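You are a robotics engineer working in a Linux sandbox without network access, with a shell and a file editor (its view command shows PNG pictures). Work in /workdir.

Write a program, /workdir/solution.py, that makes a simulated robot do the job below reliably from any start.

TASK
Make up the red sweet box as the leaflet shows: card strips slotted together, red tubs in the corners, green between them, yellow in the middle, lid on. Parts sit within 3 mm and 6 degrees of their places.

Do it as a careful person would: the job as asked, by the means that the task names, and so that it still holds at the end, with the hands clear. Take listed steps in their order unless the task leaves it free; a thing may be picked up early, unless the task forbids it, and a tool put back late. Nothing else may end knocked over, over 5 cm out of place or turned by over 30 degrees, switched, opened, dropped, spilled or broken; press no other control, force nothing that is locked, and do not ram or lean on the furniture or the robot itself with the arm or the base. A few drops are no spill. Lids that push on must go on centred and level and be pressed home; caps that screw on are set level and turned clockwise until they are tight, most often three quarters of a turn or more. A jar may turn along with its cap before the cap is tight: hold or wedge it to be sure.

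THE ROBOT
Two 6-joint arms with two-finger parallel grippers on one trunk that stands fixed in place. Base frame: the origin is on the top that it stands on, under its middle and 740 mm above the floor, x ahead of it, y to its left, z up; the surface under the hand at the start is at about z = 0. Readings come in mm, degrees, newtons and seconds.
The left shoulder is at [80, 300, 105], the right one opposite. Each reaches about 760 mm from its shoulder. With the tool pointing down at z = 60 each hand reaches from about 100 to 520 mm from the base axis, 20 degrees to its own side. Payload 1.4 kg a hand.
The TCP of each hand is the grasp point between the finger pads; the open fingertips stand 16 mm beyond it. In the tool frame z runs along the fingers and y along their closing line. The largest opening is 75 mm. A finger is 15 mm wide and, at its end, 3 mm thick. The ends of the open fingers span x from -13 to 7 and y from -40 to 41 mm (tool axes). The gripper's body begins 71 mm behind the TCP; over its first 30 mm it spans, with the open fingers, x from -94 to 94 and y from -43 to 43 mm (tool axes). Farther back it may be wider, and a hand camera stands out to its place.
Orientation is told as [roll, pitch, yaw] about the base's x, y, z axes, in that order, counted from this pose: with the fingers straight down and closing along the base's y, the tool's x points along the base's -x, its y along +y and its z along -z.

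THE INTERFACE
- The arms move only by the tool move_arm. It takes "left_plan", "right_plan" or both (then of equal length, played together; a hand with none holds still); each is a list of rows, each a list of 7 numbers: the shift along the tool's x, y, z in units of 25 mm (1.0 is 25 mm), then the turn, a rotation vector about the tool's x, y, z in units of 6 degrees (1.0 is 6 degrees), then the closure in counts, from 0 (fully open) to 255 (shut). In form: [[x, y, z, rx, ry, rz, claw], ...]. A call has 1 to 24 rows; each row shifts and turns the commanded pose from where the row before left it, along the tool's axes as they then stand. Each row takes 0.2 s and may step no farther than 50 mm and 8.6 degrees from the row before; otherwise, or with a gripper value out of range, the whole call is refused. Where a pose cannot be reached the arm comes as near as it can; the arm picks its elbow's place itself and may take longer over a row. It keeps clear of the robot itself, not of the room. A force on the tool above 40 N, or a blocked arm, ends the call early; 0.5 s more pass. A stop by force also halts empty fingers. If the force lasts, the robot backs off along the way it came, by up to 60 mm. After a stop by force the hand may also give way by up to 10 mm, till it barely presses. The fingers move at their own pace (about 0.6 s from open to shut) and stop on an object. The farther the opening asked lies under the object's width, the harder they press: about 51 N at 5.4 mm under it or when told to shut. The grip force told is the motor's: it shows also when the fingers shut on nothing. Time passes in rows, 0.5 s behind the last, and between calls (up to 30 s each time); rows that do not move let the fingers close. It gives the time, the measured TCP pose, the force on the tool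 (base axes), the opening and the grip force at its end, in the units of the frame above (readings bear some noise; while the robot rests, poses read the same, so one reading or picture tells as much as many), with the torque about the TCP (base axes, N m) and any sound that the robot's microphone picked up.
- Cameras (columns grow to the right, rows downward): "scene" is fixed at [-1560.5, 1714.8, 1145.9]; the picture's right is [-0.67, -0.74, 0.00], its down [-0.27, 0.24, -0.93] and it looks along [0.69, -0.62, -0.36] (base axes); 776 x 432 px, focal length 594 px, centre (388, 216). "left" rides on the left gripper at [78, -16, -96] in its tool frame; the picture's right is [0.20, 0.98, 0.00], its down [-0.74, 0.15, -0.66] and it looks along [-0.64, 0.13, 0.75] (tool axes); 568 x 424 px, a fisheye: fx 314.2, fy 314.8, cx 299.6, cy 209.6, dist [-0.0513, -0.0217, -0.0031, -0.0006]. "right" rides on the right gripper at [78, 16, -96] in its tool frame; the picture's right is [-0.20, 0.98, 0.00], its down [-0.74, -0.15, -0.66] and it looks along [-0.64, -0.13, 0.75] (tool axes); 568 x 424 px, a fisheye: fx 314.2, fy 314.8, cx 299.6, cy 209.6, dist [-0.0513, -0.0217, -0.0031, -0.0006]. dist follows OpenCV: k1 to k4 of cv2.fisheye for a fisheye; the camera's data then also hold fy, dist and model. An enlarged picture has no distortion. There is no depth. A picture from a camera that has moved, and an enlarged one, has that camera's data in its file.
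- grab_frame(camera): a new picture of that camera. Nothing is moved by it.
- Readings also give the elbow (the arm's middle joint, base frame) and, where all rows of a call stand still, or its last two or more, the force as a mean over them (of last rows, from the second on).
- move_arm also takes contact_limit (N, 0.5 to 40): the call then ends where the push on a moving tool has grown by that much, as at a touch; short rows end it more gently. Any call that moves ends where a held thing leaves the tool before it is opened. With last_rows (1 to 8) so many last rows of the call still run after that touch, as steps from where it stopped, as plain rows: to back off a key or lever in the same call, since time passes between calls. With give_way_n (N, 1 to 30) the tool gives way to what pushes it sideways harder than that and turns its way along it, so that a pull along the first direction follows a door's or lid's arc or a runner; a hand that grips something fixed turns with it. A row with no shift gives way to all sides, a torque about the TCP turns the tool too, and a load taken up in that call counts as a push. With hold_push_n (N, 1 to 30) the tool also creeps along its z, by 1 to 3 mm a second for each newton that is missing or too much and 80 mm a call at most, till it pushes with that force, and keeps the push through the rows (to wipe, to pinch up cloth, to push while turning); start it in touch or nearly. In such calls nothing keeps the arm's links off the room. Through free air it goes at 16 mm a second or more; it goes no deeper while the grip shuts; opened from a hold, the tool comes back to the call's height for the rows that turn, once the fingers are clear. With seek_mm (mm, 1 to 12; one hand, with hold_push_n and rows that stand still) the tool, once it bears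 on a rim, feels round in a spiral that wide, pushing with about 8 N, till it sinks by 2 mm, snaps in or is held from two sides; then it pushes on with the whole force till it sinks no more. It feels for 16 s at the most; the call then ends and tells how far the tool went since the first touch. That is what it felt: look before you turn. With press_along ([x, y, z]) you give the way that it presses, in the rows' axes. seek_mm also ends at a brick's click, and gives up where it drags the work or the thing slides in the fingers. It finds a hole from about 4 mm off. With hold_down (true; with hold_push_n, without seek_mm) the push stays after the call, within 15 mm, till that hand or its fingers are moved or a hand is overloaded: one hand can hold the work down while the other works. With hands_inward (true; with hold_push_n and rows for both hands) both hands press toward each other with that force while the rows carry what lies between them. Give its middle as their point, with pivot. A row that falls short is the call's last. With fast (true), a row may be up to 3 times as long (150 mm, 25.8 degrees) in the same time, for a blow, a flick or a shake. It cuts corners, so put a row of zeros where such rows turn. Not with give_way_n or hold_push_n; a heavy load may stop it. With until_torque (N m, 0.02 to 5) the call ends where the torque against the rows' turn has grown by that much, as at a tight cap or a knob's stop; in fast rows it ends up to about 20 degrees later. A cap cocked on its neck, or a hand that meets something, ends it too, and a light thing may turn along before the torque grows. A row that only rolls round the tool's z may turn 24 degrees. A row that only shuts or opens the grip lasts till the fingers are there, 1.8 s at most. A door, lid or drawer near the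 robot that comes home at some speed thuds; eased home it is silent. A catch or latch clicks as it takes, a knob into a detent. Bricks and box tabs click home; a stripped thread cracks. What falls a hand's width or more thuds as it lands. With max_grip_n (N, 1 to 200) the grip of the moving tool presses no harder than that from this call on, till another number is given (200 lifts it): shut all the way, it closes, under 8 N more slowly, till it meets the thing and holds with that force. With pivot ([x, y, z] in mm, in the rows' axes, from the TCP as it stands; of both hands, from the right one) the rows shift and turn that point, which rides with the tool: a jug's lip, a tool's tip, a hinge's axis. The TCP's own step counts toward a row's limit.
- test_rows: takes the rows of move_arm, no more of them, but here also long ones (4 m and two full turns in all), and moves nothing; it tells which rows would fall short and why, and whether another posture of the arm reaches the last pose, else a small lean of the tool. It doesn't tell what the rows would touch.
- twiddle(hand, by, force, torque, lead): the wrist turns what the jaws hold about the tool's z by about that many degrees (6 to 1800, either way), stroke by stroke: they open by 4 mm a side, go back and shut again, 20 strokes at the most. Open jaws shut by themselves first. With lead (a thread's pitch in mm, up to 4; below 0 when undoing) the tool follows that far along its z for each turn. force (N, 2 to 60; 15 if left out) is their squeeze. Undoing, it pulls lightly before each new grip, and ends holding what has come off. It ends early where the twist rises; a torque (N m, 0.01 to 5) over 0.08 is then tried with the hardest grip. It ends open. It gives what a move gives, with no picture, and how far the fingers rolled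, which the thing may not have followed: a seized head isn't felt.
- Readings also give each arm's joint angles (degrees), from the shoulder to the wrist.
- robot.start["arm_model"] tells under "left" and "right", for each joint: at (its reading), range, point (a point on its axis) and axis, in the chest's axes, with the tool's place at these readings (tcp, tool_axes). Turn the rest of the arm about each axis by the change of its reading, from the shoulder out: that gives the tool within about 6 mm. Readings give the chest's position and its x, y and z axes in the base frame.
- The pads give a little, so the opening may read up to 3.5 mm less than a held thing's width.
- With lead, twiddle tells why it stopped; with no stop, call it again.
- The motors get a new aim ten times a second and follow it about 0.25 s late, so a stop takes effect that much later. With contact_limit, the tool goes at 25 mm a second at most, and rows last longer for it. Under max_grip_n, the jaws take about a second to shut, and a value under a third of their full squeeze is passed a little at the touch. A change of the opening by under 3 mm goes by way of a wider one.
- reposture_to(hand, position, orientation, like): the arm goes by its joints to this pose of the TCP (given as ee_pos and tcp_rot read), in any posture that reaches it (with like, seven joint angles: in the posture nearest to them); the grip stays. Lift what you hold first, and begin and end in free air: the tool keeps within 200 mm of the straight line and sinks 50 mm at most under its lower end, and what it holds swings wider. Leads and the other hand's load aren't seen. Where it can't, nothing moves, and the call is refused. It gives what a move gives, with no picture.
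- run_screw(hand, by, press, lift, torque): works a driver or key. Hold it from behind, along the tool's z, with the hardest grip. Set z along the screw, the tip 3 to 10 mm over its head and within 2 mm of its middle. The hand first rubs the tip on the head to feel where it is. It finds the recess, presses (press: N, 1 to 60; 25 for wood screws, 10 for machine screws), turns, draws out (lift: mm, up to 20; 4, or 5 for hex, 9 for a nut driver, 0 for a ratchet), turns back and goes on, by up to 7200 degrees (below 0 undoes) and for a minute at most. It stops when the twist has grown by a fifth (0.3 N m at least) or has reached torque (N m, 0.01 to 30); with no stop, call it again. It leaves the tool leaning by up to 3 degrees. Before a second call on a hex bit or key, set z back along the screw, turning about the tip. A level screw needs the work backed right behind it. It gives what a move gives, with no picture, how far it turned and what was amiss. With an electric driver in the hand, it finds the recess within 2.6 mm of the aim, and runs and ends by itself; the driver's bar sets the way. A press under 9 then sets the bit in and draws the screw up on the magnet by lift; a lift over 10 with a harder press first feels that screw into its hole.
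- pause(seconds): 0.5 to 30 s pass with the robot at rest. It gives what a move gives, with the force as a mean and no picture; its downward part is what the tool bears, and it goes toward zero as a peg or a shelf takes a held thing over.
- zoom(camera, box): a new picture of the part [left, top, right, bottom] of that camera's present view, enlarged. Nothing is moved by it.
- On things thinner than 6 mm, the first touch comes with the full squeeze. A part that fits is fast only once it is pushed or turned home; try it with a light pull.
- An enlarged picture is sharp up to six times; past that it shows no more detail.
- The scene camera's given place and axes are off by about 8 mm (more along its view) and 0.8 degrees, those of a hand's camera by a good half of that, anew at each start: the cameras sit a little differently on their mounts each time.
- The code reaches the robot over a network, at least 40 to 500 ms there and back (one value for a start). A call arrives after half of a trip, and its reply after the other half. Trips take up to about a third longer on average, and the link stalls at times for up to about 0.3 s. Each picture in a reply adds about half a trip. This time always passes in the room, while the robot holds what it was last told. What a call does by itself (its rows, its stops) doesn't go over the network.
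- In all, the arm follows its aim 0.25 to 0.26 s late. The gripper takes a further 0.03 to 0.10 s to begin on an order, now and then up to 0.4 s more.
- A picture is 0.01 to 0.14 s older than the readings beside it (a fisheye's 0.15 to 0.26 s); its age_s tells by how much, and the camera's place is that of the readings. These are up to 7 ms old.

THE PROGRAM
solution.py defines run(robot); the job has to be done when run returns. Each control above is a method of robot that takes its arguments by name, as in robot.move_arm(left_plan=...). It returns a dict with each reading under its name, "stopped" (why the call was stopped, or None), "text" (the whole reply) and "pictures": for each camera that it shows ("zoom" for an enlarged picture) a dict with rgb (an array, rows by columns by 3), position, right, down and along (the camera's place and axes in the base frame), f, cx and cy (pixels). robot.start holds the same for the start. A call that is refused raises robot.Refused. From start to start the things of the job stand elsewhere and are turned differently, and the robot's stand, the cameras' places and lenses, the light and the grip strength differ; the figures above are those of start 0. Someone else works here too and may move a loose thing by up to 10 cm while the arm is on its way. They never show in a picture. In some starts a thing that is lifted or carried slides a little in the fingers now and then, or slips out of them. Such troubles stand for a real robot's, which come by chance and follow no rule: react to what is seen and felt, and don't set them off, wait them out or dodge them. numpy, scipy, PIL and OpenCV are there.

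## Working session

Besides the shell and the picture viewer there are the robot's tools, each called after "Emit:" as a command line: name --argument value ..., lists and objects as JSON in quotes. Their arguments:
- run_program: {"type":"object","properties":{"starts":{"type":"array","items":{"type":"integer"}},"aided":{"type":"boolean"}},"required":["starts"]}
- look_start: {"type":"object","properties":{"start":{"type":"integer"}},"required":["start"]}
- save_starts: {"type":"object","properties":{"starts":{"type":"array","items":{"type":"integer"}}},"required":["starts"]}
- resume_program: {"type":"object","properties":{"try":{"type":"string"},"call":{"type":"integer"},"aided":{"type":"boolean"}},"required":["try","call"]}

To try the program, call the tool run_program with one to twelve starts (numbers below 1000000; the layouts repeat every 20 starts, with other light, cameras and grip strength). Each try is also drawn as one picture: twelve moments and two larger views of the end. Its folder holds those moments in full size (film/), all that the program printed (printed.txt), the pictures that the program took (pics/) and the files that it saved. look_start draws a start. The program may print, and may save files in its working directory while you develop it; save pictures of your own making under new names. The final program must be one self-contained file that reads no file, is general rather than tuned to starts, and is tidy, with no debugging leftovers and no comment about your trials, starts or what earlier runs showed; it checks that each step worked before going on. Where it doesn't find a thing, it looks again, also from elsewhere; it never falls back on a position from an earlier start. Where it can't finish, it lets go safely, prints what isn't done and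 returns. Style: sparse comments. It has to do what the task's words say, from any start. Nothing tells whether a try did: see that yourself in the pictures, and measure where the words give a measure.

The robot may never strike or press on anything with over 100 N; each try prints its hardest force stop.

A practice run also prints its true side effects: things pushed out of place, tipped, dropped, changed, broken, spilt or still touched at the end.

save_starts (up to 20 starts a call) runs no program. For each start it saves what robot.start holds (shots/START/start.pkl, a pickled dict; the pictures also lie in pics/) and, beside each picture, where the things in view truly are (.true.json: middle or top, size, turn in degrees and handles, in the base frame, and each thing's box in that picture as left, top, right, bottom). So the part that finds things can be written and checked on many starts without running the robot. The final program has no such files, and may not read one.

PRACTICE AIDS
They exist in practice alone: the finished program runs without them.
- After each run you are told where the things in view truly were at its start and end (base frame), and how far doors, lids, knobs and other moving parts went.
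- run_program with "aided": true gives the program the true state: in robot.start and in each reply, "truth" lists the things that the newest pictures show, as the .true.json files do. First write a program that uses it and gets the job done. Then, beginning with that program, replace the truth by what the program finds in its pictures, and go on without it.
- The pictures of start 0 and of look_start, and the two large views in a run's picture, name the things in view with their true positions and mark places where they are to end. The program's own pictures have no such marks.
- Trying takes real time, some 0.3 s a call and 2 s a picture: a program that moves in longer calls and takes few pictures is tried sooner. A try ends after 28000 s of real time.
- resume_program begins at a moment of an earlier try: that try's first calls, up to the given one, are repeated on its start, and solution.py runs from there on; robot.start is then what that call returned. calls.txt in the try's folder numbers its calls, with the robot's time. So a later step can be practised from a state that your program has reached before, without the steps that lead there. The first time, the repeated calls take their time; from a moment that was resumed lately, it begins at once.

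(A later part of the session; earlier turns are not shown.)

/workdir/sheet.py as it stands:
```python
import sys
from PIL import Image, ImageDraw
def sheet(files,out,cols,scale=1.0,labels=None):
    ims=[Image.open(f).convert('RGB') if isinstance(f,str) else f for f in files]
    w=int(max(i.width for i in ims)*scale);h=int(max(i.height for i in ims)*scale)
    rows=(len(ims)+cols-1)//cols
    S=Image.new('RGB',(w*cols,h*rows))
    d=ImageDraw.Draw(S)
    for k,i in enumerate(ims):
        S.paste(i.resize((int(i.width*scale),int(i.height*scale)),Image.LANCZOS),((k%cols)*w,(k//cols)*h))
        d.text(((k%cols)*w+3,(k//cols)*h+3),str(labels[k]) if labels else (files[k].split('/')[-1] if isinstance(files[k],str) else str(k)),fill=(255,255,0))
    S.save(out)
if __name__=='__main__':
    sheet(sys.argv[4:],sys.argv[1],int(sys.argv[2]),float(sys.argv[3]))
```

View /workdir/tmp/scenes.png

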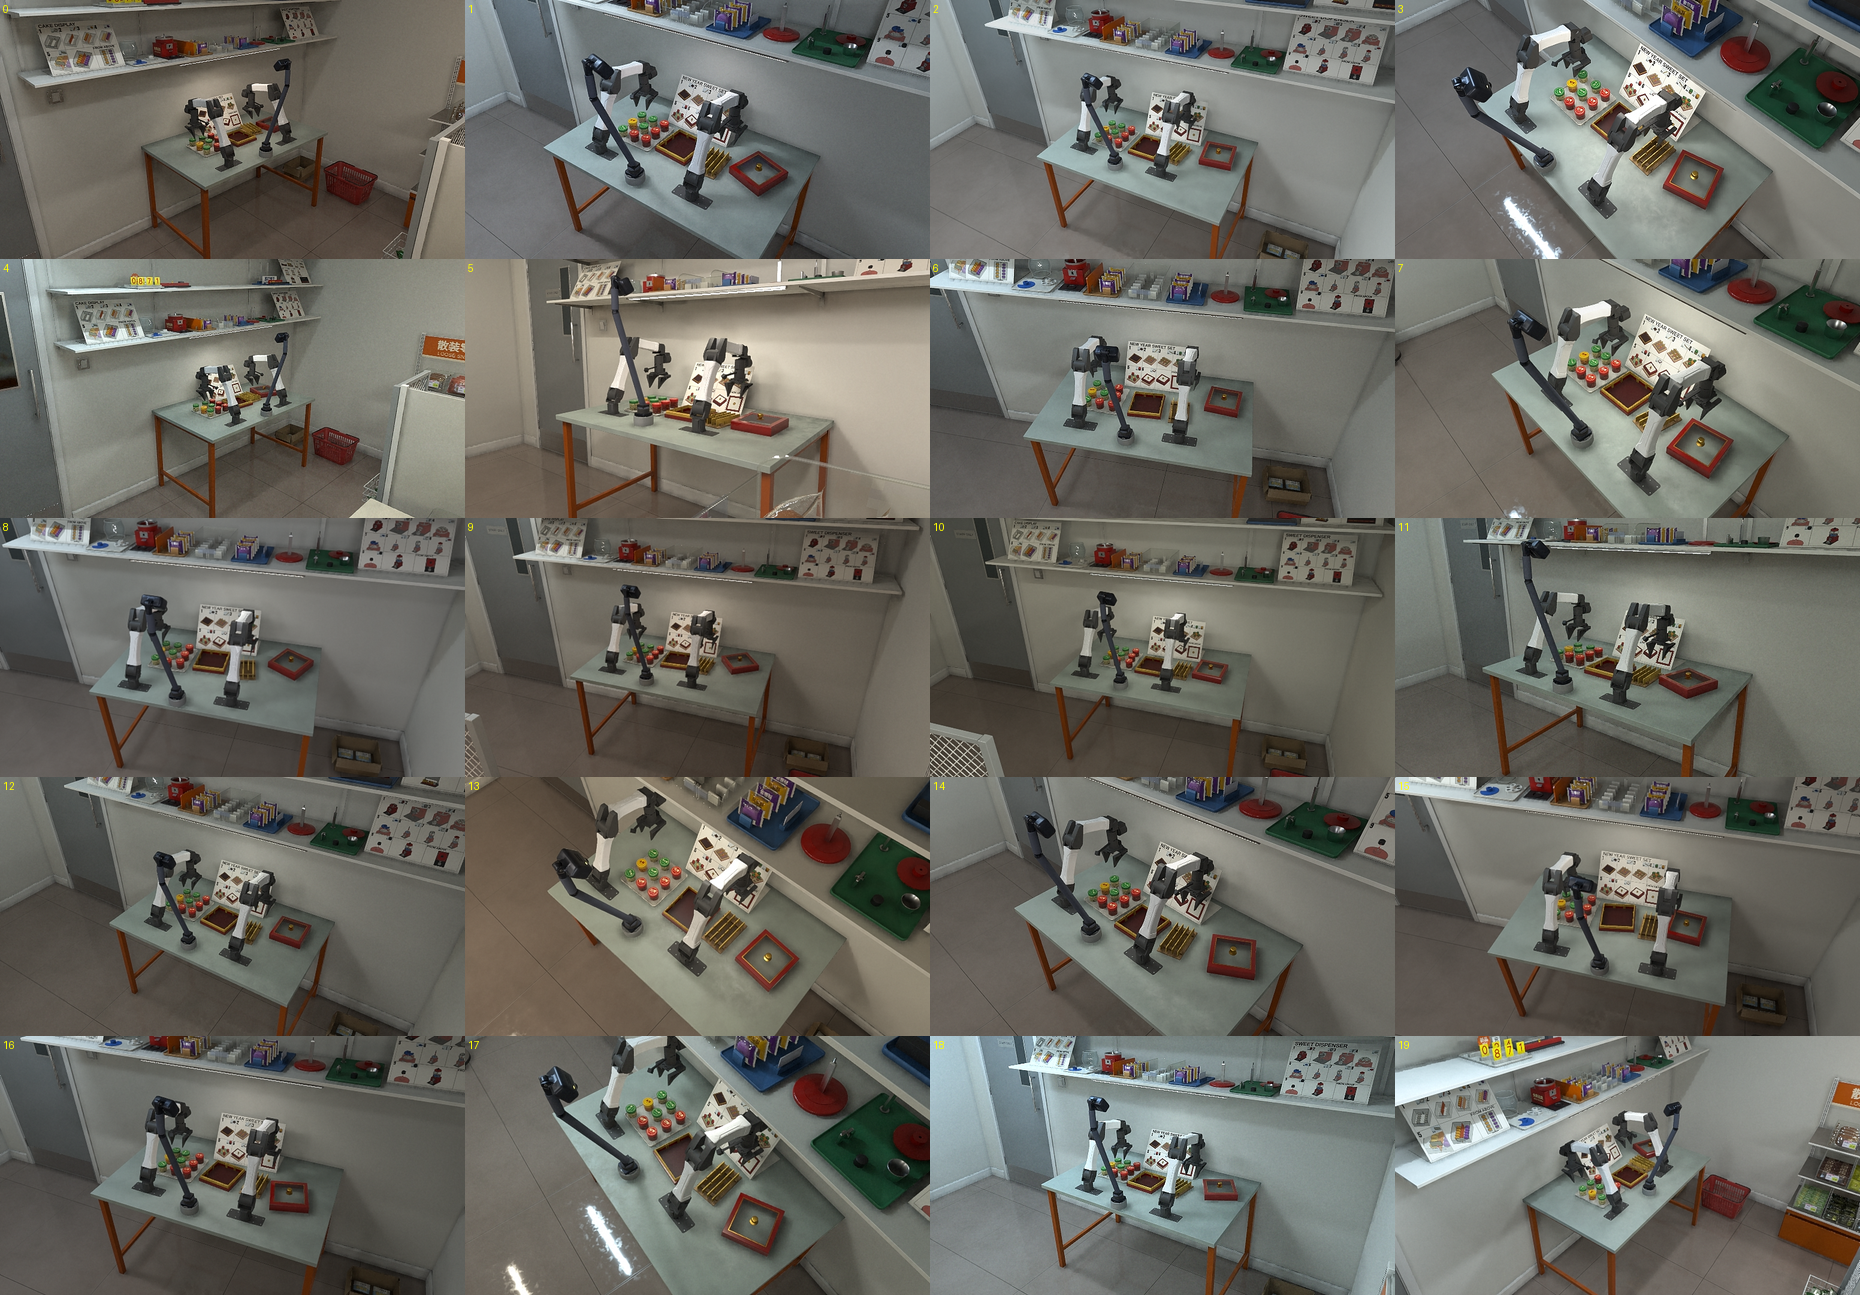

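```bash
cd /workdir && python3 -c "
from sheet import sheet
from PIL import Image
sheet([Image.open(f'shots/{i}/pics/000_right.png').rotate(180) for i in range(20)],'tmp/r.png',5,0.65,list(range(20)))
sheet([Image.open(f'shots/{i}/pics/000_left.png').rotate(180) for i in range(20)],'tmp/l.png',5,0.65,list(range(20)))
"
python3 - <<'E'
import json,glob
for i in [3,4,5,6,13,14,19]:
    t=json.load(open(f'/workdir/shots/{i}/pics/000_scene.true.json'))
    print('---',i)
    for th in t['things']:
        print('  ',th['name'],th['centre'],th['size'],th['yaw'],th['tilt'], {k:v for k,v in th.items() if k not in('name','centre','size','yaw','tilt','box','foot_top_z')})
E
```

```text
--- 3
   red sweet box [395.0, -85.0, 20.0] [208.0, 208.0, 40.0] -87.0 0 {}
   slotted card strip [402.0, -268.0, 25.0] [184.0, 3.0, 34.0] 0.0 0 {}
   slotted card strip [401.0, -298.0, 25.0] [184.0, 3.0, 34.0] 0.0 0 {}
   slotted card strip [401.0, -328.0, 25.0] [184.0, 3.0, 34.0] 0.0 180 {}
   slotted card strip [401.0, -358.0, 25.0] [184.0, 3.0, 34.0] 0.0 180 {}
   pistachio tub [291.0, 264.0, 35.0] [54.0, 54.0, 54.0] -115.0 0 {}
   red date tub [291.0, 180.0, 35.0] [54.0, 54.0, 54.0] -68.0 0 {}
   red date tub [291.0, 96.0, 35.0] [54.0, 54.0, 54.0] -71.0 0 {}
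   kumquat tub [375.0, 264.0, 35.0] [54.0, 54.0, 54.0] -74.0 0 {}
   pistachio tub [375.0, 180.0, 35.0] [54.0, 54.0, 54.0] -77.0 0 {}
   red date tub [375.0, 96.0, 35.0] [54.0, 54.0, 54.0] -80.0 0 {}
   pistachio tub [458.0, 277.0, 35.0] [54.0, 54.0, 54.0] -20.0 0 {}
   pistachio tub [461.0, 171.0, 35.0] [54.0, 54.0, 54.0] 15.0 0 {}
   red date tub [459.0, 96.0, 35.0] [54.0, 54.0, 54.0] -89.0 0 {}
   sweet box lid [438.0, -533.0, 36.0] [208.0, 208.0, 72.0] -73.0 0 {}
   strip rack [401.0, -313.0, 10.0] [124.0, 200.0, 20.0] -90.0 0 {}
--- 4
   red sweet box [347.0, 2.0, 20.0] [208.0, 208.0, 40.0] -94.0 0 {}
   slotted card strip [370.0, -150.0, 25.0] [184.0, 3.0, 34.0] 0.0 0 {}
   slotted card strip [370.0, -180.0, 25.0] [184.0, 3.0, 34.0] 0.0 0 {}
   slotted card strip [370.0, -210.0, 25.0] [184.0, 3.0, 34.0] 0.0 180 {}
   slotted card strip [370.0, -240.0, 25.0] [184.0, 3.0, 34.0] 0.0 180 {}
   pistachio tub [291.0, 364.0, 35.0] [54.0, 54.0, 54.0] -115.0 0 {}
   red date tub [291.0, 280.0, 35.0] [54.0, 54.0, 54.0] -68.0 0 {}
   red date tub [291.0, 196.0, 35.0] [54.0, 54.0, 54.0] -71.0 0 {}
   kumquat tub [375.0, 364.0, 35.0] [54.0, 54.0, 54.0] -74.0 0 {}
   pistachio tub [375.0, 280.0, 35.0] [54.0, 54.0, 54.0] -77.0 0 {}
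   red date tub [375.0, 196.0, 35.0] [54.0, 54.0, 54.0] -80.0 0 {}
   pistachio tub [463.0, 379.0, 35.0] [54.0, 54.0, 54.0] 30.0 0 {}
   pistachio tub [459.0, 280.0, 35.0] [54.0, 54.0, 54.0] -86.0 0 {}
   red date tub [459.0, 196.0, 35.0] [54.0, 54.0, 54.0] -89.0 0 {}
   sweet box lid [378.0, -410.0, 36.0] [208.0, 208.0, 72.0] -108.0 0 {}
   white tub tray [375.0, 280.0, 7.0] [255.0, 255.0, 13.0] -90.0 0 {}
--- 5
   red sweet box [262.0, -104.0, 20.0] [208.0, 208.0, 40.0] -90.0 0 {}
   slotted card strip [255.0, -265.0, 25.0] [184.0, 3.0, 34.0] -9.0 0 {}
   slotted card strip [250.0, -295.0, 25.0] [184.0, 3.0, 34.0] -9.0 0 {}
   slotted card strip [246.0, -324.0, 25.0] [184.0, 3.0, 34.0] -9.0 180 {}
   slotted card strip [241.0, -354.0, 25.0] [184.0, 3.0, 34.0] -9.0 180 {}
   pistachio tub [178.0, 253.0, 35.0] [54.0, 54.0, 54.0] -110.0 0 {}
   red date tub [192.0, 85.0, 35.0] [54.0, 54.0, 54.0] -66.0 0 {}
   kumquat tub [261.0, 260.0, 35.0] [54.0, 54.0, 54.0] -69.0 0 {}
   pistachio tub [269.0, 176.0, 35.0] [54.0, 54.0, 54.0] -72.0 0 {}
   red date tub [276.0, 93.0, 35.0] [54.0, 54.0, 54.0] -75.0 0 {}
   pistachio tub [345.0, 267.0, 35.0] [54.0, 54.0, 54.0] -78.0 0 {}
   pistachio tub [352.0, 184.0, 35.0] [54.0, 54.0, 54.0] -81.0 0 {}
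   red date tub [359.0, 100.0, 35.0] [54.0, 54.0, 54.0] -84.0 0 {}
   sweet box lid [280.0, -510.0, 36.0] [208.0, 208.0, 72.0] -90.0 0 {}
   strip rack [248.0, -309.0, 10.0] [124.0, 200.0, 20.0] -99.0 0 {}
   white tub tray [269.0, 176.0, 7.0] [255.0, 255.0, 13.0] -85.0 0 {}
--- 6
   red sweet box [297.0, -51.0, 20.0] [208.0, 208.0, 40.0] -87.0 0 {}
   slotted card strip [282.0, -216.0, 25.0] [184.0, 3.0, 34.0] 5.0 0 {}
   slotted card strip [285.0, -246.0, 25.0] [184.0, 3.0, 34.0] 5.0 0 {}
   slotted card strip [287.0, -276.0, 25.0] [184.0, 3.0, 34.0] 5.0 180 {}
   slotted card strip [290.0, -306.0, 25.0] [184.0, 3.0, 34.0] 5.0 180 {}
   pistachio tub [230.0, 318.0, 35.0] [54.0, 54.0, 54.0] -117.0 0 {}
   red date tub [227.0, 234.0, 35.0] [54.0, 54.0, 54.0] -70.0 0 {}
   red date tub [224.0, 150.0, 35.0] [54.0, 54.0, 54.0] -73.0 0 {}
   kumquat tub [314.0, 315.0, 35.0] [54.0, 54.0, 54.0] -76.0 0 {}
   pistachio tub [311.0, 231.0, 35.0] [54.0, 54.0, 54.0] -79.0 0 {}
   red date tub [308.0, 147.0, 35.0] [54.0, 54.0, 54.0] -82.0 0 {}
   pistachio tub [398.0, 312.0, 35.0] [54.0, 54.0, 54.0] -85.0 0 {}
   pistachio tub [395.0, 228.0, 35.0] [54.0, 54.0, 54.0] -88.0 0 {}
   red date tub [384.0, 156.0, 35.0] [54.0, 54.0, 54.0] -7.0 0 {}
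   sweet box lid [425.0, -523.0, 36.0] [208.0, 208.0, 72.0] -96.0 0 {}
   white tub tray [311.0, 231.0, 7.0] [255.0, 255.0, 13.0] -92.0 0 {}
--- 13
   red sweet box [253.0, -154.0, 20.0] [208.0, 208.0, 40.0] -88.0 0 {}
   slotted card strip [282.0, -301.0, 25.0] [184.0, 3.0, 34.0] -2.0 0 {}
   slotted card strip [281.0, -331.0, 25.0] [184.0, 3.0, 34.0] -2.0 0 {}
   slotted card strip [280.0, -361.0, 25.0] [184.0, 3.0, 34.0] -2.0 180 {}
   slotted card strip [279.0, -391.0, 25.0] [184.0, 3.0, 34.0] -2.0 180 {}
   pistachio tub [191.0, 214.0, 35.0] [54.0, 54.0, 54.0] -115.0 0 {}
   red date tub [191.0, 130.0, 35.0] [54.0, 54.0, 54.0] -68.0 0 {}
   red date tub [191.0, 46.0, 35.0] [54.0, 54.0, 54.0] -71.0 0 {}
   kumquat tub [275.0, 214.0, 35.0] [54.0, 54.0, 54.0] -74.0 0 {}
   pistachio tub [275.0, 130.0, 35.0] [54.0, 54.0, 54.0] -77.0 0 {}
   red date tub [275.0, 46.0, 35.0] [54.0, 54.0, 54.0] -80.0 0 {}
   pistachio tub [359.0, 214.0, 35.0] [54.0, 54.0, 54.0] -83.0 0 {}
   pistachio tub [359.0, 130.0, 35.0] [54.0, 54.0, 54.0] -86.0 0 {}
   red date tub [359.0, 46.0, 35.0] [54.0, 54.0, 54.0] -89.0 0 {}
   sweet box lid [296.0, -585.0, 36.0] [208.0, 208.0, 72.0] -95.0 0 {}
   strip rack [281.0, -346.0, 10.0] [124.0, 200.0, 20.0] -92.0 0 {}
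--- 14
   red sweet box [220.0, -140.0, 20.0] [208.0, 208.0, 40.0] -89.0 0 {}
   slotted card strip [243.0, -303.0, 25.0] [184.0, 3.0, 34.0] 14.0 0 {}
   slotted card strip [250.0, -332.0, 25.0] [184.0, 3.0, 34.0] 14.0 0 {}
   slotted card strip [257.0, -361.0, 25.0] [184.0, 3.0, 34.0] 14.0 180 {}
   slotted card strip [265.0, -390.0, 25.0] [184.0, 3.0, 34.0] 14.0 180 {}
   pistachio tub [186.0, 212.0, 35.0] [54.0, 54.0, 54.0] -117.0 0 {}
   red date tub [183.0, 128.0, 35.0] [54.0, 54.0, 54.0] -70.0 0 {}
   red date tub [180.0, 44.0, 35.0] [54.0, 54.0, 54.0] -73.0 0 {}
   kumquat tub [270.0, 209.0, 35.0] [54.0, 54.0, 54.0] -76.0 0 {}
   pistachio tub [267.0, 125.0, 35.0] [54.0, 54.0, 54.0] -79.0 0 {}
   red date tub [264.0, 41.0, 35.0] [54.0, 54.0, 54.0] -82.0 0 {}
   pistachio tub [352.0, 221.0, 35.0] [54.0, 54.0, 54.0] 11.0 0 {}
   pistachio tub [351.0, 122.0, 35.0] [54.0, 54.0, 54.0] -88.0 0 {}
   red date tub [348.0, 38.0, 35.0] [54.0, 54.0, 54.0] -91.0 0 {}
   sweet box lid [340.0, -604.0, 36.0] [208.0, 208.0, 72.0] -60.0 0 {}
   sweet set leaflet [519.0, -146.0, 133.0] [420.0, 193.0, 265.0] -91.0 0 {}
--- 19
   red sweet box [218.0, -55.0, 20.0] [208.0, 208.0, 40.0] -93.0 0 {}
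   slotted card strip [242.0, -219.0, 25.0] [184.0, 3.0, 34.0] -6.0 0 {}
   slotted card strip [239.0, -249.0, 25.0] [184.0, 3.0, 34.0] -6.0 0 {}
   slotted card strip [236.0, -279.0, 25.0] [184.0, 3.0, 34.0] -6.0 180 {}
   slotted card strip [232.0, -309.0, 25.0] [184.0, 3.0, 34.0] -6.0 180 {}
   pistachio tub [181.0, 301.0, 35.0] [54.0, 54.0, 54.0] -114.0 0 {}
   red date tub [185.0, 133.0, 35.0] [54.0, 54.0, 54.0] -70.0 0 {}
   kumquat tub [265.0, 303.0, 35.0] [54.0, 54.0, 54.0] -73.0 0 {}
   pistachio tub [267.0, 219.0, 35.0] [54.0, 54.0, 54.0] -76.0 0 {}
   red date tub [269.0, 135.0, 35.0] [54.0, 54.0, 54.0] -79.0 0 {}
   pistachio tub [349.0, 305.0, 35.0] [54.0, 54.0, 54.0] -82.0 0 {}
   pistachio tub [351.0, 221.0, 35.0] [54.0, 54.0, 54.0] -85.0 0 {}
   red date tub [353.0, 137.0, 35.0] [54.0, 54.0, 54.0] -88.0 0 {}
   sweet box lid [316.0, -495.0, 36.0] [208.0, 208.0, 72.0] -112.0 0 {}
   white tub tray [267.0, 219.0, 7.0] [255.0, 255.0, 13.0] -89.0 0 {}
   strip rack [237.0, -264.0, 10.0] [124.0, 200.0, 20.0] -96.0 0 {}
```

View /workdir/tmp/r.png

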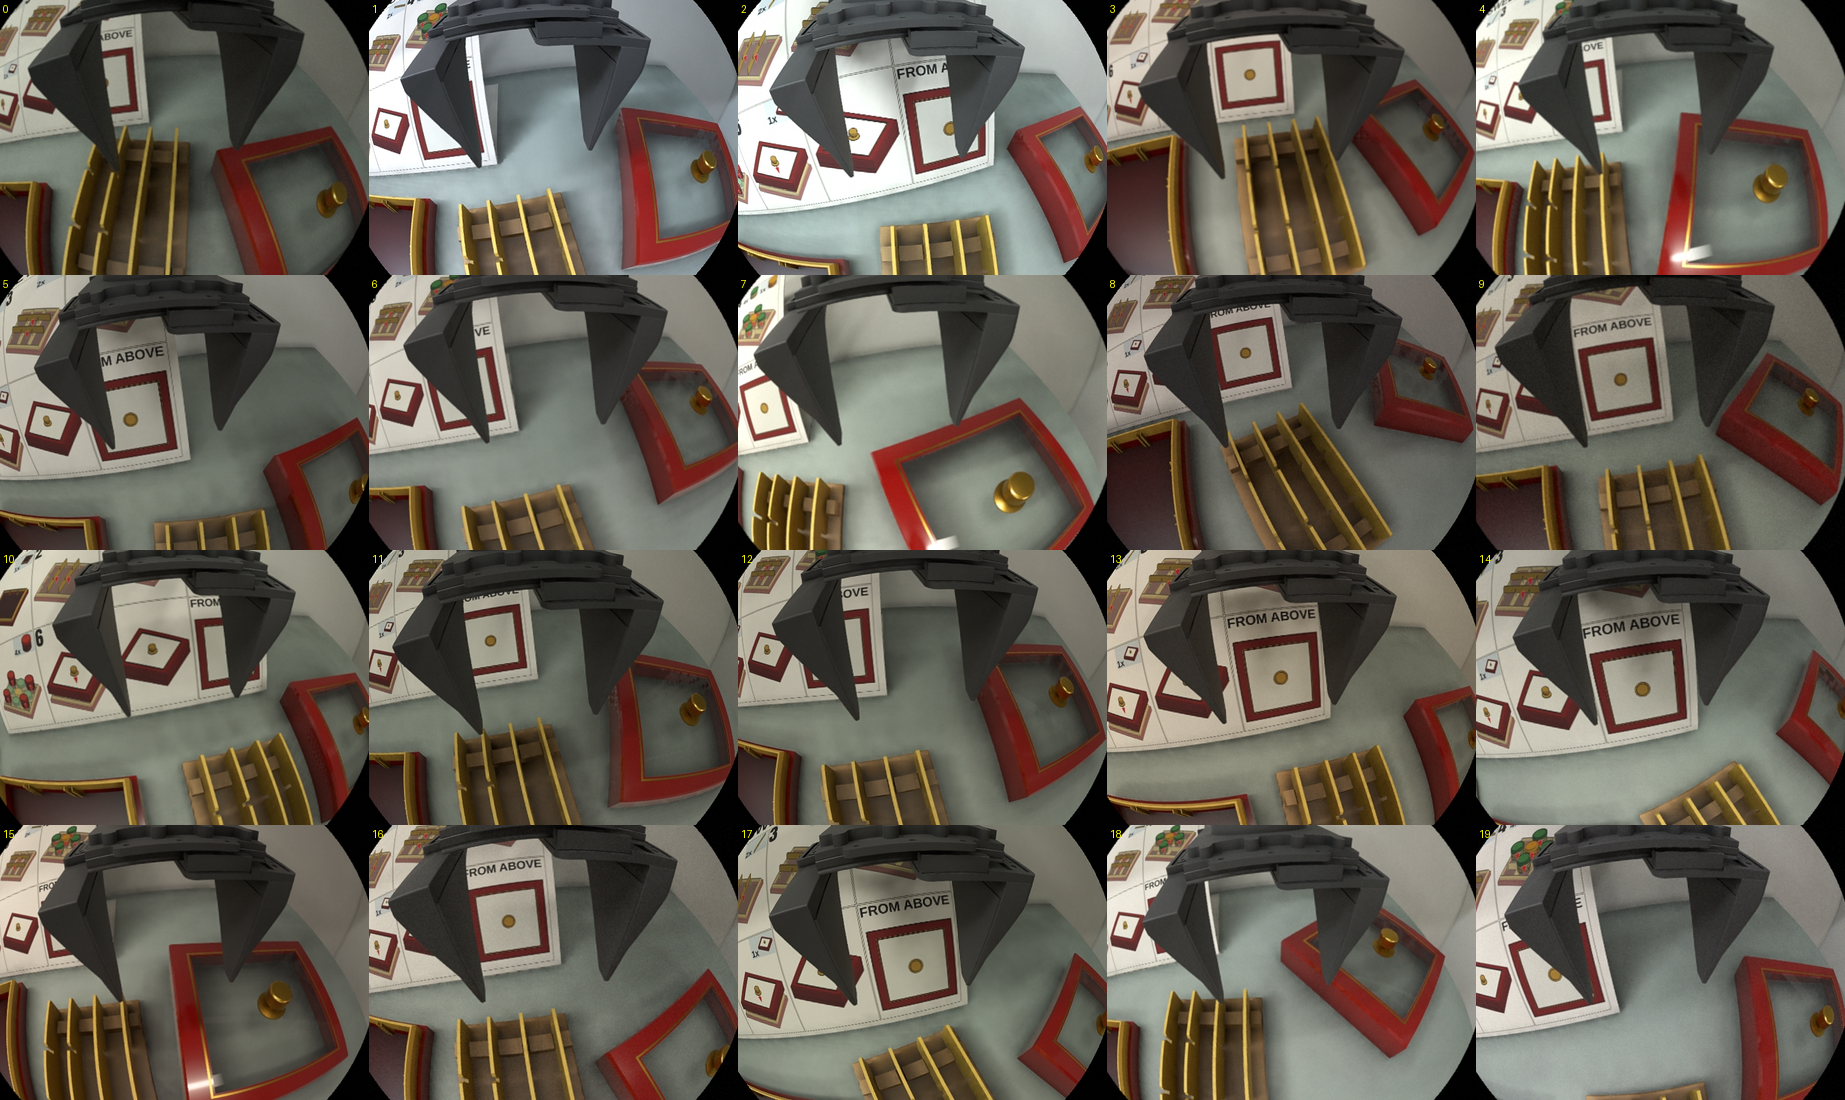

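View /workdir/tmp/l.png

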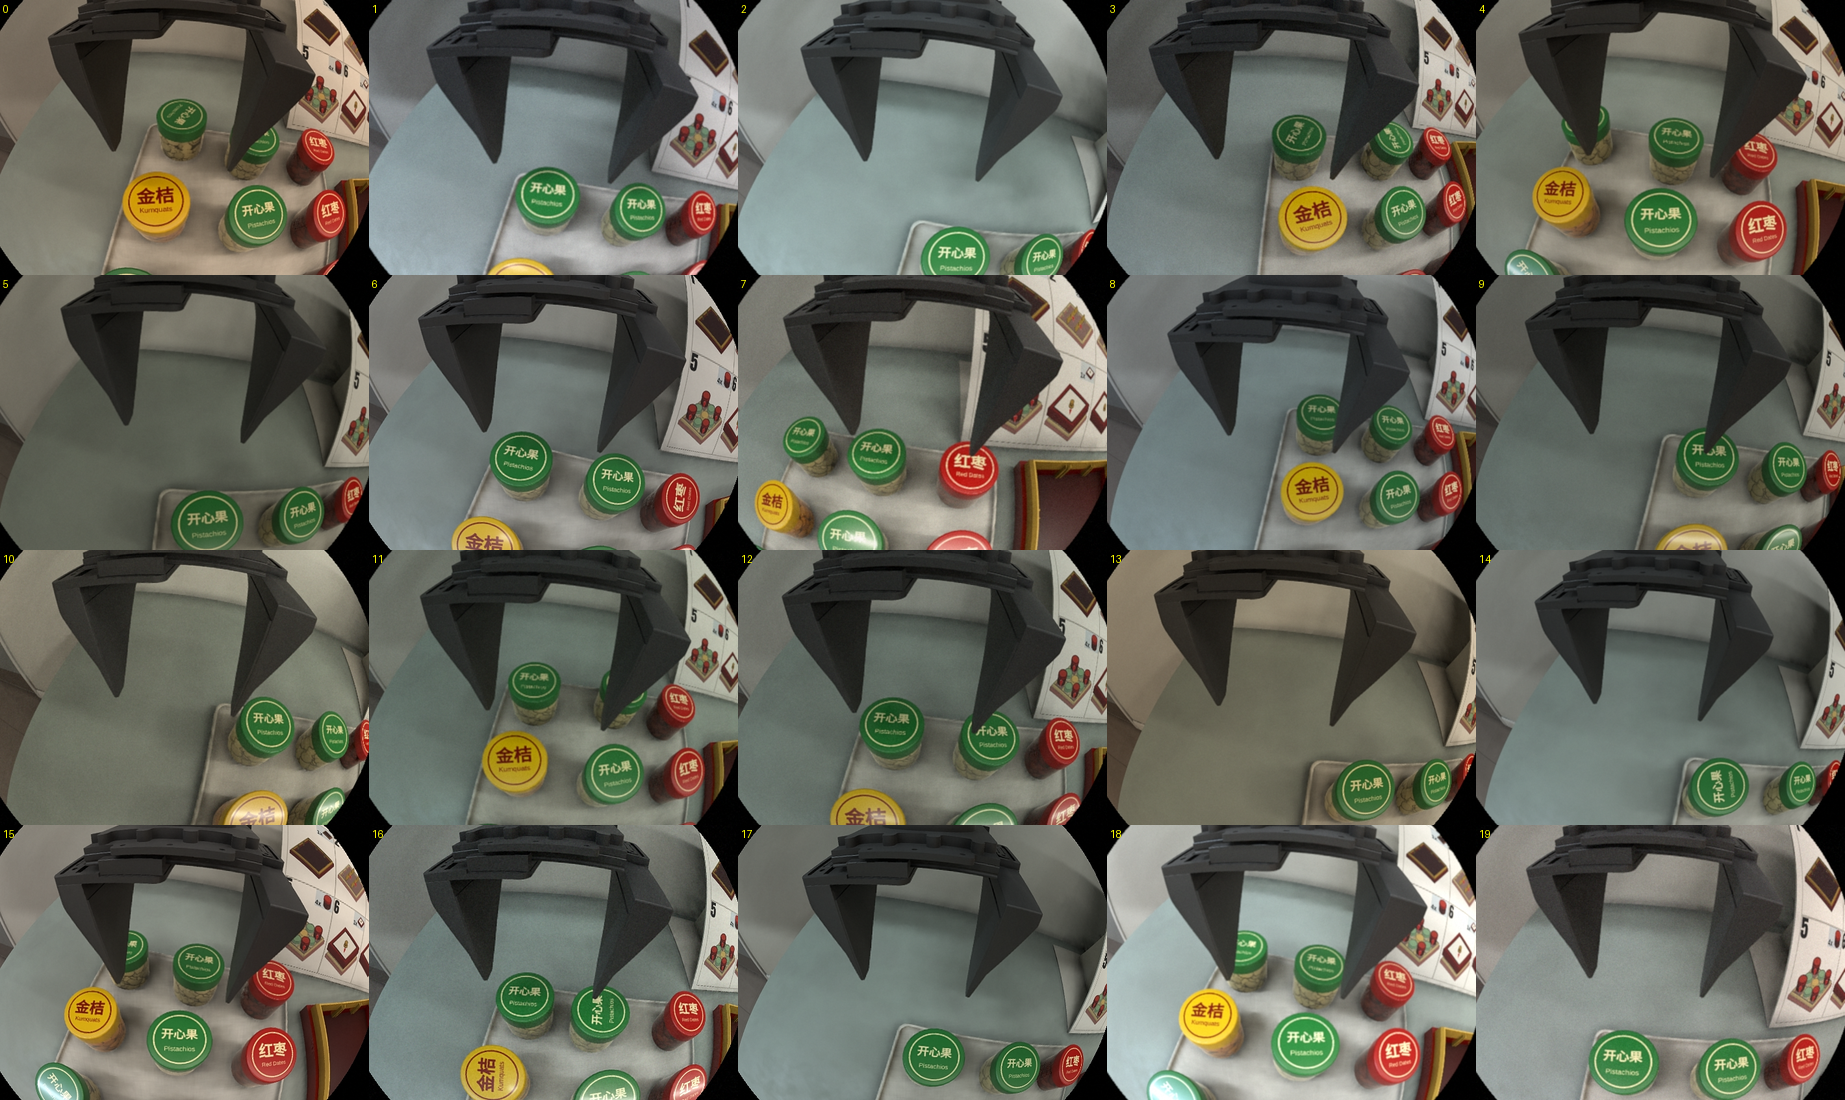

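```bash
cd /workdir && cat > solution.py <<'E'
import numpy as np, json
def run(robot):
    s=robot.start
    print(json.dumps(s.get('truth'))[:3000])
    for box in ([250,130,400,230],[290,170,420,260],[400,200,500,270]):
        r=robot.zoom(camera='scene',box=box)
        print(r['text'])
        print({k:(v if k!='rgb' else v.shape) for k,v in r['pictures']['zoom'].items()})
    r=robot.zoom(camera='right',box=[200,0,568,275])
    print({k:(v if k!='rgb' else v.shape) for k,v in r['pictures']['zoom'].items()})
    r=robot.move_arm(right_plan=[[0,0,-1,0,0,0,0]]*4)
    print(r['text']); print(r['pictures'].keys())
    r=robot.move_arm(right_plan=[[0,0,0,0,0,0,0]]*4)
    print(r['text'])
    r=robot.move_arm(right_plan=[[0,0,0,0,0,0,0]]*4)
    print(r['text'])
    r=robot.move_arm(right_plan=[[1,1,0,0,0,0,0]]*6+[[0,1,0,0,0,0,0]]*3)
    print(r['text'])
    r=robot.zoom(camera='right',box=[100,0,468,275])
    r=robot.zoom(camera='right',box=[150,200,450,424])
    r=robot.pause(seconds=1)
    print(r['text'])
    r=robot.test_rows(right_plan=[[0,10,0,0,0,0,0],[0,10,0,0,0,0,0],[0,10,0,0,0,0,0]])
    print(r)
    print(dir(robot))
E
```

```text
(no output)
```

Emit:
run_program --starts '[6]' --aided true

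```text
start 6: the program ran to its end; ended at 12 s after 12 calls; force stops 0; side effects: none; picture: runs/003_start6/film.png
truly, at the start (base frame, mm): red sweet box middle [297.0, -51.0, 20.0], turned -87.0 degrees; slotted card strip middle [282.0, -216.0, 25.0], turned 5.0 degrees; slotted card strip middle [285.0, -246.0, 25.0], turned 5.0 degrees; slotted card strip middle [287.0, -276.0, 25.0], turned 5.0 degrees; slotted card strip middle [290.0, -306.0, 25.0], turned 5.0 degrees; pistachio tub middle [230.0, 318.0, 35.0], turned -117.0 degrees; red date tub middle [227.0, 234.0, 35.0], turned -70.0 degrees; red date tub middle [224.0, 150.0, 35.0], turned -73.0 degrees; kumquat tub middle [314.0, 315.0, 35.0], turned -76.0 degrees; pistachio tub middle [311.0, 231.0, 35.0], turned -79.0 degrees; red date tub middle [308.0, 147.0, 35.0], turned -82.0 degrees; pistachio tub middle [398.0, 312.0, 35.0], turned -85.0 degrees; pistachio tub middle [395.0, 228.0, 35.0], turned -88.0 degrees; red date tub middle [384.0, 156.0, 35.0], turned -7.0 degrees; sweet box lid middle [425.0, -523.0, 36.0], turned -96.0 degrees; white tub tray middle [311.0, 231.0, 7.0], turned -92.0 degrees
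truly, at the end (base frame, mm): red sweet box middle [297.0, -51.0, 20.0], turned -87.0 degrees; slotted card strip middle [282.0, -216.0, 25.0], turned 5.0 degrees; slotted card strip middle [285.0, -246.0, 25.0], turned 5.0 degrees; slotted card strip middle [287.0, -276.0, 25.0], turned 5.0 degrees; slotted card strip middle [290.0, -306.0, 25.0], turned 5.0 degrees; pistachio tub middle [230.0, 318.0, 35.0], turned -117.0 degrees; red date tub middle [227.0, 234.0, 35.0], turned -70.0 degrees; red date tub middle [224.0, 150.0, 35.0], turned -73.0 degrees; kumquat tub middle [314.0, 315.0, 35.0], turned -76.0 degrees; pistachio tub middle [311.0, 231.0, 35.0], turned -79.0 degrees; red date tub middle [308.0, 147.0, 35.0], turned -82.0 degrees; pistachio tub middle [398.0, 312.0, 35.0], turned -85.0 degrees; pistachio tub middle [395.0, 228.0, 35.0], turned -88.0 degrees; red date tub middle [384.0, 156.0, 35.0], turned -7.0 degrees; sweet box lid middle [425.0, -523.0, 36.0], turned -96.0 degrees; white tub tray middle [311.0, 231.0, 7.0], turned -92.0 degrees
, 3.0, 34.0], 'yaw': 5.0, 'tilt': 0, 'foot_top_z': [8.0, 42.0]}, {'name': 'slotted card strip', 'centre': [285.0, -246.0, 25.0], 'size': [184.0, 3.0, 34.0], 'yaw': 5.0, 'tilt': 0, 'foot_top_z': [8.0, 42.0]}, {'name': 'slotted card strip', 'centre': [287.0, -276.0, 25.0], 'size': [184.0, 3.0, 34.0], 'yaw': 5.0, 'tilt': 180, 'foot_top_z': [8.0, 42.0]}, {'name': 'slotted card strip', 'centre': [290.0, -306.0, 25.0], 'size': [184.0, 3.0, 34.0], 'yaw': 5.0, 'tilt': 180, 'foot_top_z': [8.0, 42.0]}, {'name': 'pistachio tub', 'centre': [230.0, 318.0, 35.0], 'size': [54.0, 54.0, 54.0], 'yaw': -117.0, 'tilt': 0, 'foot_top_z': [8.0, 62.0]}, {'name': 'red date tub', 'centre': [227.0, 234.0, 35.0], 'size': [54.0, 54.0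, 54.0], 'yaw': -70.0, 'tilt': 0, 'foot_top_z': [8.0, 62.0]}, {'name': 'red date tub', 'centre': [224.0, 150.0, 35.0], 'size': [54.0, 54.0, 54.0], 'yaw': -73.0, 'tilt': 0, 'foot_top_z': [8.0, 62.0]}, {'name': 'kumquat tub', 'centre': [314.0, 315.0, 35.0], 'size': [54.0, 54.0, 54.0], 'yaw': -76.0, 'tilt': 0, 'foot_top_z': [8.0, 62.0]}, {'name': 'pistachio tub', 'centre': [311.0, 231.0, 35.0], 'size': [54.0, 54.0, 54.0], 'yaw': -79.0, 'tilt': 0, 'foot_top_z': [8.0, 62.0]}, {'name': 'red date tub', 'centre': [308.0, 147.0, 35.0], 'size': [54.0, 54.0, 54.0], 'yaw': -82.0, 'tilt': 0, 'foot_top_z': [8.0, 62.0]}, {'name': 'pistachio tub', 'centre': [398.0, 312.0, 35.0], 'size': [54.0, 54.0, 54.0], 'yaw': -85.0, 'tilt': 0, 'foot_top_z': [8.0, 62.0]}, {'name': 'pistachio tub', 'centre': [395.0, 228.0, 35.0], 'size': [54.0, 54.0, 54.0], 'yaw': -88.0, 'tilt': 0, 'foot_top_z': [8.0, 62.0]}, {'name': 'red date tub', 'centre': [384.0, 156.0, 35.0], 'size': [54.0, 54.0, 54.0], 'yaw': -7.0, 'tilt': 0, 'foot_top_z': [8.0, 62.0]}, {'name': 'sweet box lid', 'centre': [425.0, -523.0, 36.0], 'size': [208.0, 208.0, 72.0], 'yaw': -96.0, 'tilt': 0, 'foot_top_z': [0.0, 72.0]}, {'name': 'white tub tray', 'centre': [311.0, 231.0, 7.0], 'size': [255.0, 255.0, 13.0], 'yaw': -92.0, 'tilt': 0, 'foot_top_z': [0.0, 13.0]}], 'pictures': {}}
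['Refused', '__class__', '__delattr__', '__dict__', '__dir__', '__doc__', '__eq__', '__firstlineno__', '__format__', '__ge__', '__getattr__', '__getattribute__', '__getstate__', '__gt__', '__hash__', '__init__', '__init_subclass__', '__le__', '__lt__', '__module__', '__ne__', '__new__', '__reduce__', '__reduce_ex__', '__repr__', '__setattr__', '__sizeof__', '__static_attributes__', '__str__', '__subclasshook__', '__weakref__', '_answer', '_n', 'start']
```

```bash
cd /workdir/runs/003_start6 && ls -R . && cut -c1-700 printed.txt && cat calls.txt | cut -c1-300
```

```text
.:
calls.txt
film
film.png
pics
printed.txt
solution.py

./film:
00_0s.png
01_0s.png
02_6s.png
03_6s.png
04_6s.png
05_6s.png
06_12s.png
07_12s.png
08_12s.png
09_12s.png
10_12s.png
11_12s.png

./pics:
000_left.json
000_left.png
000_right.json
000_right.png
000_scene.json
000_scene.png
001_zoom.json
001_zoom.png
002_zoom.json
002_zoom.png
003_zoom.json
003_zoom.png
004_zoom.json
004_zoom.png
010_zoom.json
010_zoom.png
011_zoom.json
011_zoom.png
[{"name": "red sweet box", "centre": [297.0, -51.0, 20.0], "size": [208.0, 208.0, 40.0], "yaw": -87.0, "tilt": 0, "foot_top_z": [0.0, 40.0]}, {"name": "slotted card strip", "centre": [282.0, -216.0, 25.0], "size": [184.0, 3.0, 34.0], "yaw": 5.0, "tilt": 0, "foot_top_z": [8.0, 42.0]}, {"name": "slotted card strip", "centre": [285.0, -246.0, 25.0], "size": [184.0, 3.0, 34.0], "yaw": 5.0, "tilt": 0, "foot_top_z": [8.0, 42.0]}, {"name": "slotted card strip", "centre": [287.0, -276.0, 25.0], "size": [184.0, 3.0, 34.0], "yaw": 5.0, "tilt": 180, "foot_top_z": [8.0, 42.0]}, {"name": "slotted card strip", "centre": [290.0, -306.0, 25.0], "size": [184.0, 3.0, 34.0], "yaw": 5.0, "tilt": 180, "foot_top_
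4.32 times; it has an f, cx and cy of its own
{'position': array([-1337.7,  -488.5,  1506.4]), 'right': array([ 0.2055, -0.9786,  0.    ]), 'down': array([-0.615 , -0.1292, -0.7779]), 'along': array([ 0.7613,  0.1599, -0.6284]), 'f': 2563.7, 'cx': 660.2, 'cy': 371.5, 'age_s': 0.025, 'rgb': (432, 776, 3)}
4.80 times; it has an f, cx and cy of its own
{'position': array([-1337.7,  -488.5,  1506.4]), 'right': array([ 0.2055, -0.9786,  0.    ]), 'down': array([-0.615 , -0.1292, -0.7779]), 'along': array([ 0.7613,  0.1599, -0.6284]), 'f': 2848.6, 'cx': 546.4, 'cy': 220.8, 'age_s': 0.018, 'rgb': (432, 776, 3)}
6.17 times; it has an f, cx and cy of its own
{'position': array([-1337.7,  -488.5,  1506.4]), 'right': array([ 0.2055, -0.9786,  0.    ]), 'down': array([-0.615 , -0.1292, -0.7779]), 'along': array([ 0.7613,  0.1599, -0.6284]), 'f': 3662.5, 'cx': 5.4, 'cy': 98.7, 'age_s': 0.032, 'rgb': (432, 776, 3)}
{'position': array([ 322.5, -279.7,  219.5]), 'right': array([0.2073, 0.9782, 0.0046]), 'down': array([ 0.7535, -0.1627,  0.6371]), 'along': array([ 0.6239, -0.1286, -0.7708]), 'f': 222.0, 'cx': 91.7, 'cy': 475.9, 'age_s': 0.233, 'rgb': (568, 568, 3)}
t: 3.0
left_ee_pos: [397.7, 294.3, 116.1]
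left_tcp_rot: [-0.7, 0.6, 0.0]
left_wrist_force: [0.0, -0.5, 0.5]
left_wrist_torque: [0.02, 0.02, -0.02]
left_opening: 75.0
left_grip_force: 0.2
left_joint angles: [0.5, 25.1, 0.0, 75.9, 79.5, 89.3, 0.5]
left_elbow: [192.0, 298.9, 344.1]
right_ee_pos: [398.2, -294.9, 148.6]
right_tcp_rot: [0.6, 0.5, -0.2]
right_wrist_force: [-5.0, 0.0, -1.8]
right_wrist_torque: [0.04, -0.12, -0.03]
right_opening: 75.0
right_grip_force: 0.0
right_joint angles: [0.5, 26.2, 0.0, 66.9, 87.4, 89.4, 0.6]
right_elbow: [197.0, -299.0, 341.9]
right hand out of reach, approached as far as the arm can: row 2 (row 2: joint 4 at its end (1 is at the shoulder); short by 25.0 mm and 0.0 degrees)
right joints allow a turn about the tool's z of: [120.0, -120.0]
chest position: [-0.1, -0.0, 105.0]
chest axes: [[1.0, 0.0, 0.0], [0.0, 1.0, 0.0], [0.0, 0.0, 1.0]]
dict_keys([])
t: 4.6
left_ee_pos: [397.7, 294.3, 116.1]
left_tcp_rot: [-0.7, 0.6, 0.0]
left_wrist_force: [-0.1, -0.1, -1.5]
left_mean force: [0.02, -0.09, 0.28]
left_wrist_torque: [0.0, 0.01, -0.02]
left_opening: 75.0
left_grip_force: 0.1
left_joint angles: [0.5, 25.1, 0.0, 75.9, 79.5, 89.3, 0.5]
left_elbow: [192.0, 298.9, 344.1]
right_ee_pos: [398.3, -294.9, 148.6]
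right_tcp_rot: [0.6, 0.5, -0.2]
right_wrist_force: [-5.4, 0.2, -1.9]
right_mean force: [-5.33, 0.43, -2.25]
right_wrist_torque: [0.0, -0.02, -0.03]
right_opening: 75.0
right_grip_force: 0.0
right_joint angles: [0.5, 26.2, 0.0, 66.9, 87.4, 89.4, 0.6]
right_elbow: [197.0, -299.0, 341.9]
right joints allow a turn about the tool's z of: [120.0, -120.0]
chest position: [-0.1, -0.0, 105.0]
chest axes: [[1.0, 0.0, 0.0], [0.0, 1.0, 0.0], [0.0, 0.0, 1.0]]
t: 6.2
left_ee_pos: [397.7, 294.3, 116.1]
left_tcp_rot: [-0.7, 0.6, 0.0]
left_wrist_force: [-0.2, -0.9, -0.9]
left_mean force: [-0.18, 0.02, 0.16]
left_wrist_torque: [0.01, 0.01, -0.03]
left_opening: 75.0
left_grip_force: 0.1
left_joint angles: [0.5, 25.1, 0.0, 75.9, 79.5, 89.3, 0.5]
left_elbow: [192.0, 298.9, 344.1]
right_ee_pos: [398.3, -294.9, 148.6]
right_tcp_rot: [0.6, 0.5, -0.2]
right_wrist_force: [-4.6, -0.4, -2.0]
right_mean force: [-4.89, 0.46, -2.12]
right_wrist_torque: [-0.01, -0.07, 0.01]
right_opening: 75.0
right_grip_force: 0.1
right_joint angles: [0.5, 26.2, 0.0, 66.9, 87.4, 89.4, 0.6]
right_elbow: [197.0, -299.0, 341.9]
right joints allow a turn about the tool's z of: [120.0, -120.0]
chest position: [-0.1, -0.0, 105.0]
chest axes: [[1.0, 0.0, 0.0], [0.0, 1.0, 0.0], [0.0, 0.0, 1.0]]
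t: 8.8
left_ee_pos: [397.7, 294.3, 116.1]
left_tcp_rot: [-0.7, 0.6, 0.0]
left_wrist_force: [0.2, -0.1, 0.2]
left_wrist_torque: [0.03, -0.02, 0.02]
left_opening: 75.0
left_grip_force: 0.0
left_joint angles: [0.5, 25.1, 0.0, 75.9, 79.5, 89.3, 0.5]
left_elbow: [192.0, 298.9, 344.1]
right_ee_pos: [250.5, -72.5, 152.2]
right_tcp_rot: [1.0, 1.0, 0.0]
right_wrist_force: [-3.2, -6.0, -3.7]
right_wrist_torque: [0.09, -0.09, 0.09]
right_opening: 75.0
right_grip_force: 0.0
right_joint angles: [43.5, 12.3, 0.0, 84.9, 82.8, 88.6, 43.5]
right_elbow: [114.9, -247.9, 363.0]
right joints allow a turn about the tool's z of: [70.0, -170.0]
chest position: [-0.1, -0.0, 105.0]
chest axes: [[1.0, 0.0, 0.0], [0.0, 1.0, 0.0], [0.0, 0.0, 1.0]]
t: 11.6
left_ee_pos: [397.7, 294.3, 116.1]
left_tcp_rot: [-0.7, 0.6, 0.0]
left_wrist_force: [0.0, 0.6, -0.4]
left_mean force: [-0.05, -0.16, -0.07]
left_wrist_torque: [0.03, 0.01, 0.02]
left_opening: 75.0
left_grip_force: 0.1
left_joint angles: [0.5, 25.1, 0.0, 75.9, 79.5, 89.3, 0.5]
left_elbow: [192.0, 298.9, 344.1]
right_ee_pos: [250.5, -71.5, 152.2]
right_tcp_rot: [1.1, 0.9, 0.0]
right_wrist_force: [-2.0, -2.9, -2.3]
right_mean force: [-2.22, -3.79, -2.79]
right_wrist_torque: [0.05, -0.06, 0.06]
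right_opening: 75.0
right_grip_force: 0.0
right_joint angles: [43.5, 12.3, 0.0, 84.9, 82.7, 88.6, 43.5]
right_elbow: [115.1, -246.8, 362.8]
chest position: [-0.1, -0.0, 105.0]
chest axes: [[1.0, 0.0, 0.0], [0.0, 1.0, 0.0], [0.0, 0.0, 1.0]]
{'stopped': None, 'text': 'right hand would fall short: row 1, 2, 3 (row 1: joint 4 at its end (1 is at the shoulder); short by 171.0 mm and 0.0 degrees; no clear posture reaches the last pose from here)', 'right hand would fall short': 'row 1, 2, 3 (row 1: joint 4 at its end (1 is at the shoulder); short by 171.0 mm and 0.0 degrees; no clear posture reaches the last pose from here)', 'truth': [{'name': 'red sweet box', 'centre': [297.0, -51.0, 20.0], 'size': [208.0, 208.0, 40.0], 'yaw': -87.0, 'tilt': 0, 'foot_top_z': [0.0, 40.0]}, {'name': 'slotted card strip', 'centre': [282.0, -216.0, 25.0], 'size': [184.0, 3.0, 34.0], 'yaw': 5.0, 'tilt': 0, 'foot_top_z': [8.0, 42.0]}, {'name': 'slotted 
['Refused', '__class__', '__delattr__', '__dict__', '__dir__', '__doc__', '__eq__', '__firstlineno__', '__format__', '__ge__', '__getattr__', '__getattribute__', '__getstate__', '__gt__', '__hash__', '__init__', '__init_subclass__', '__le__', '__lt__', '__module__', '__ne__', '__new__', '__reduce__', '__reduce_ex__', '__repr__', '__setattr__', '__sizeof__', '__static_attributes__', '__str__', '__subclasshook__', '__weakref__', '_answer', '_n', 'start']
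1 0.2 s zoom
2 0.7 s zoom
3 1.1 s zoom
4 1.6 s zoom
5 3.0 s move_arm
6 4.6 s move_arm
7 6.2 s move_arm
8 8.8 s move_arm
9 9.2 s zoom
10 9.6 s zoom
11 11.6 s pause
12 11.9 s test_rows
```

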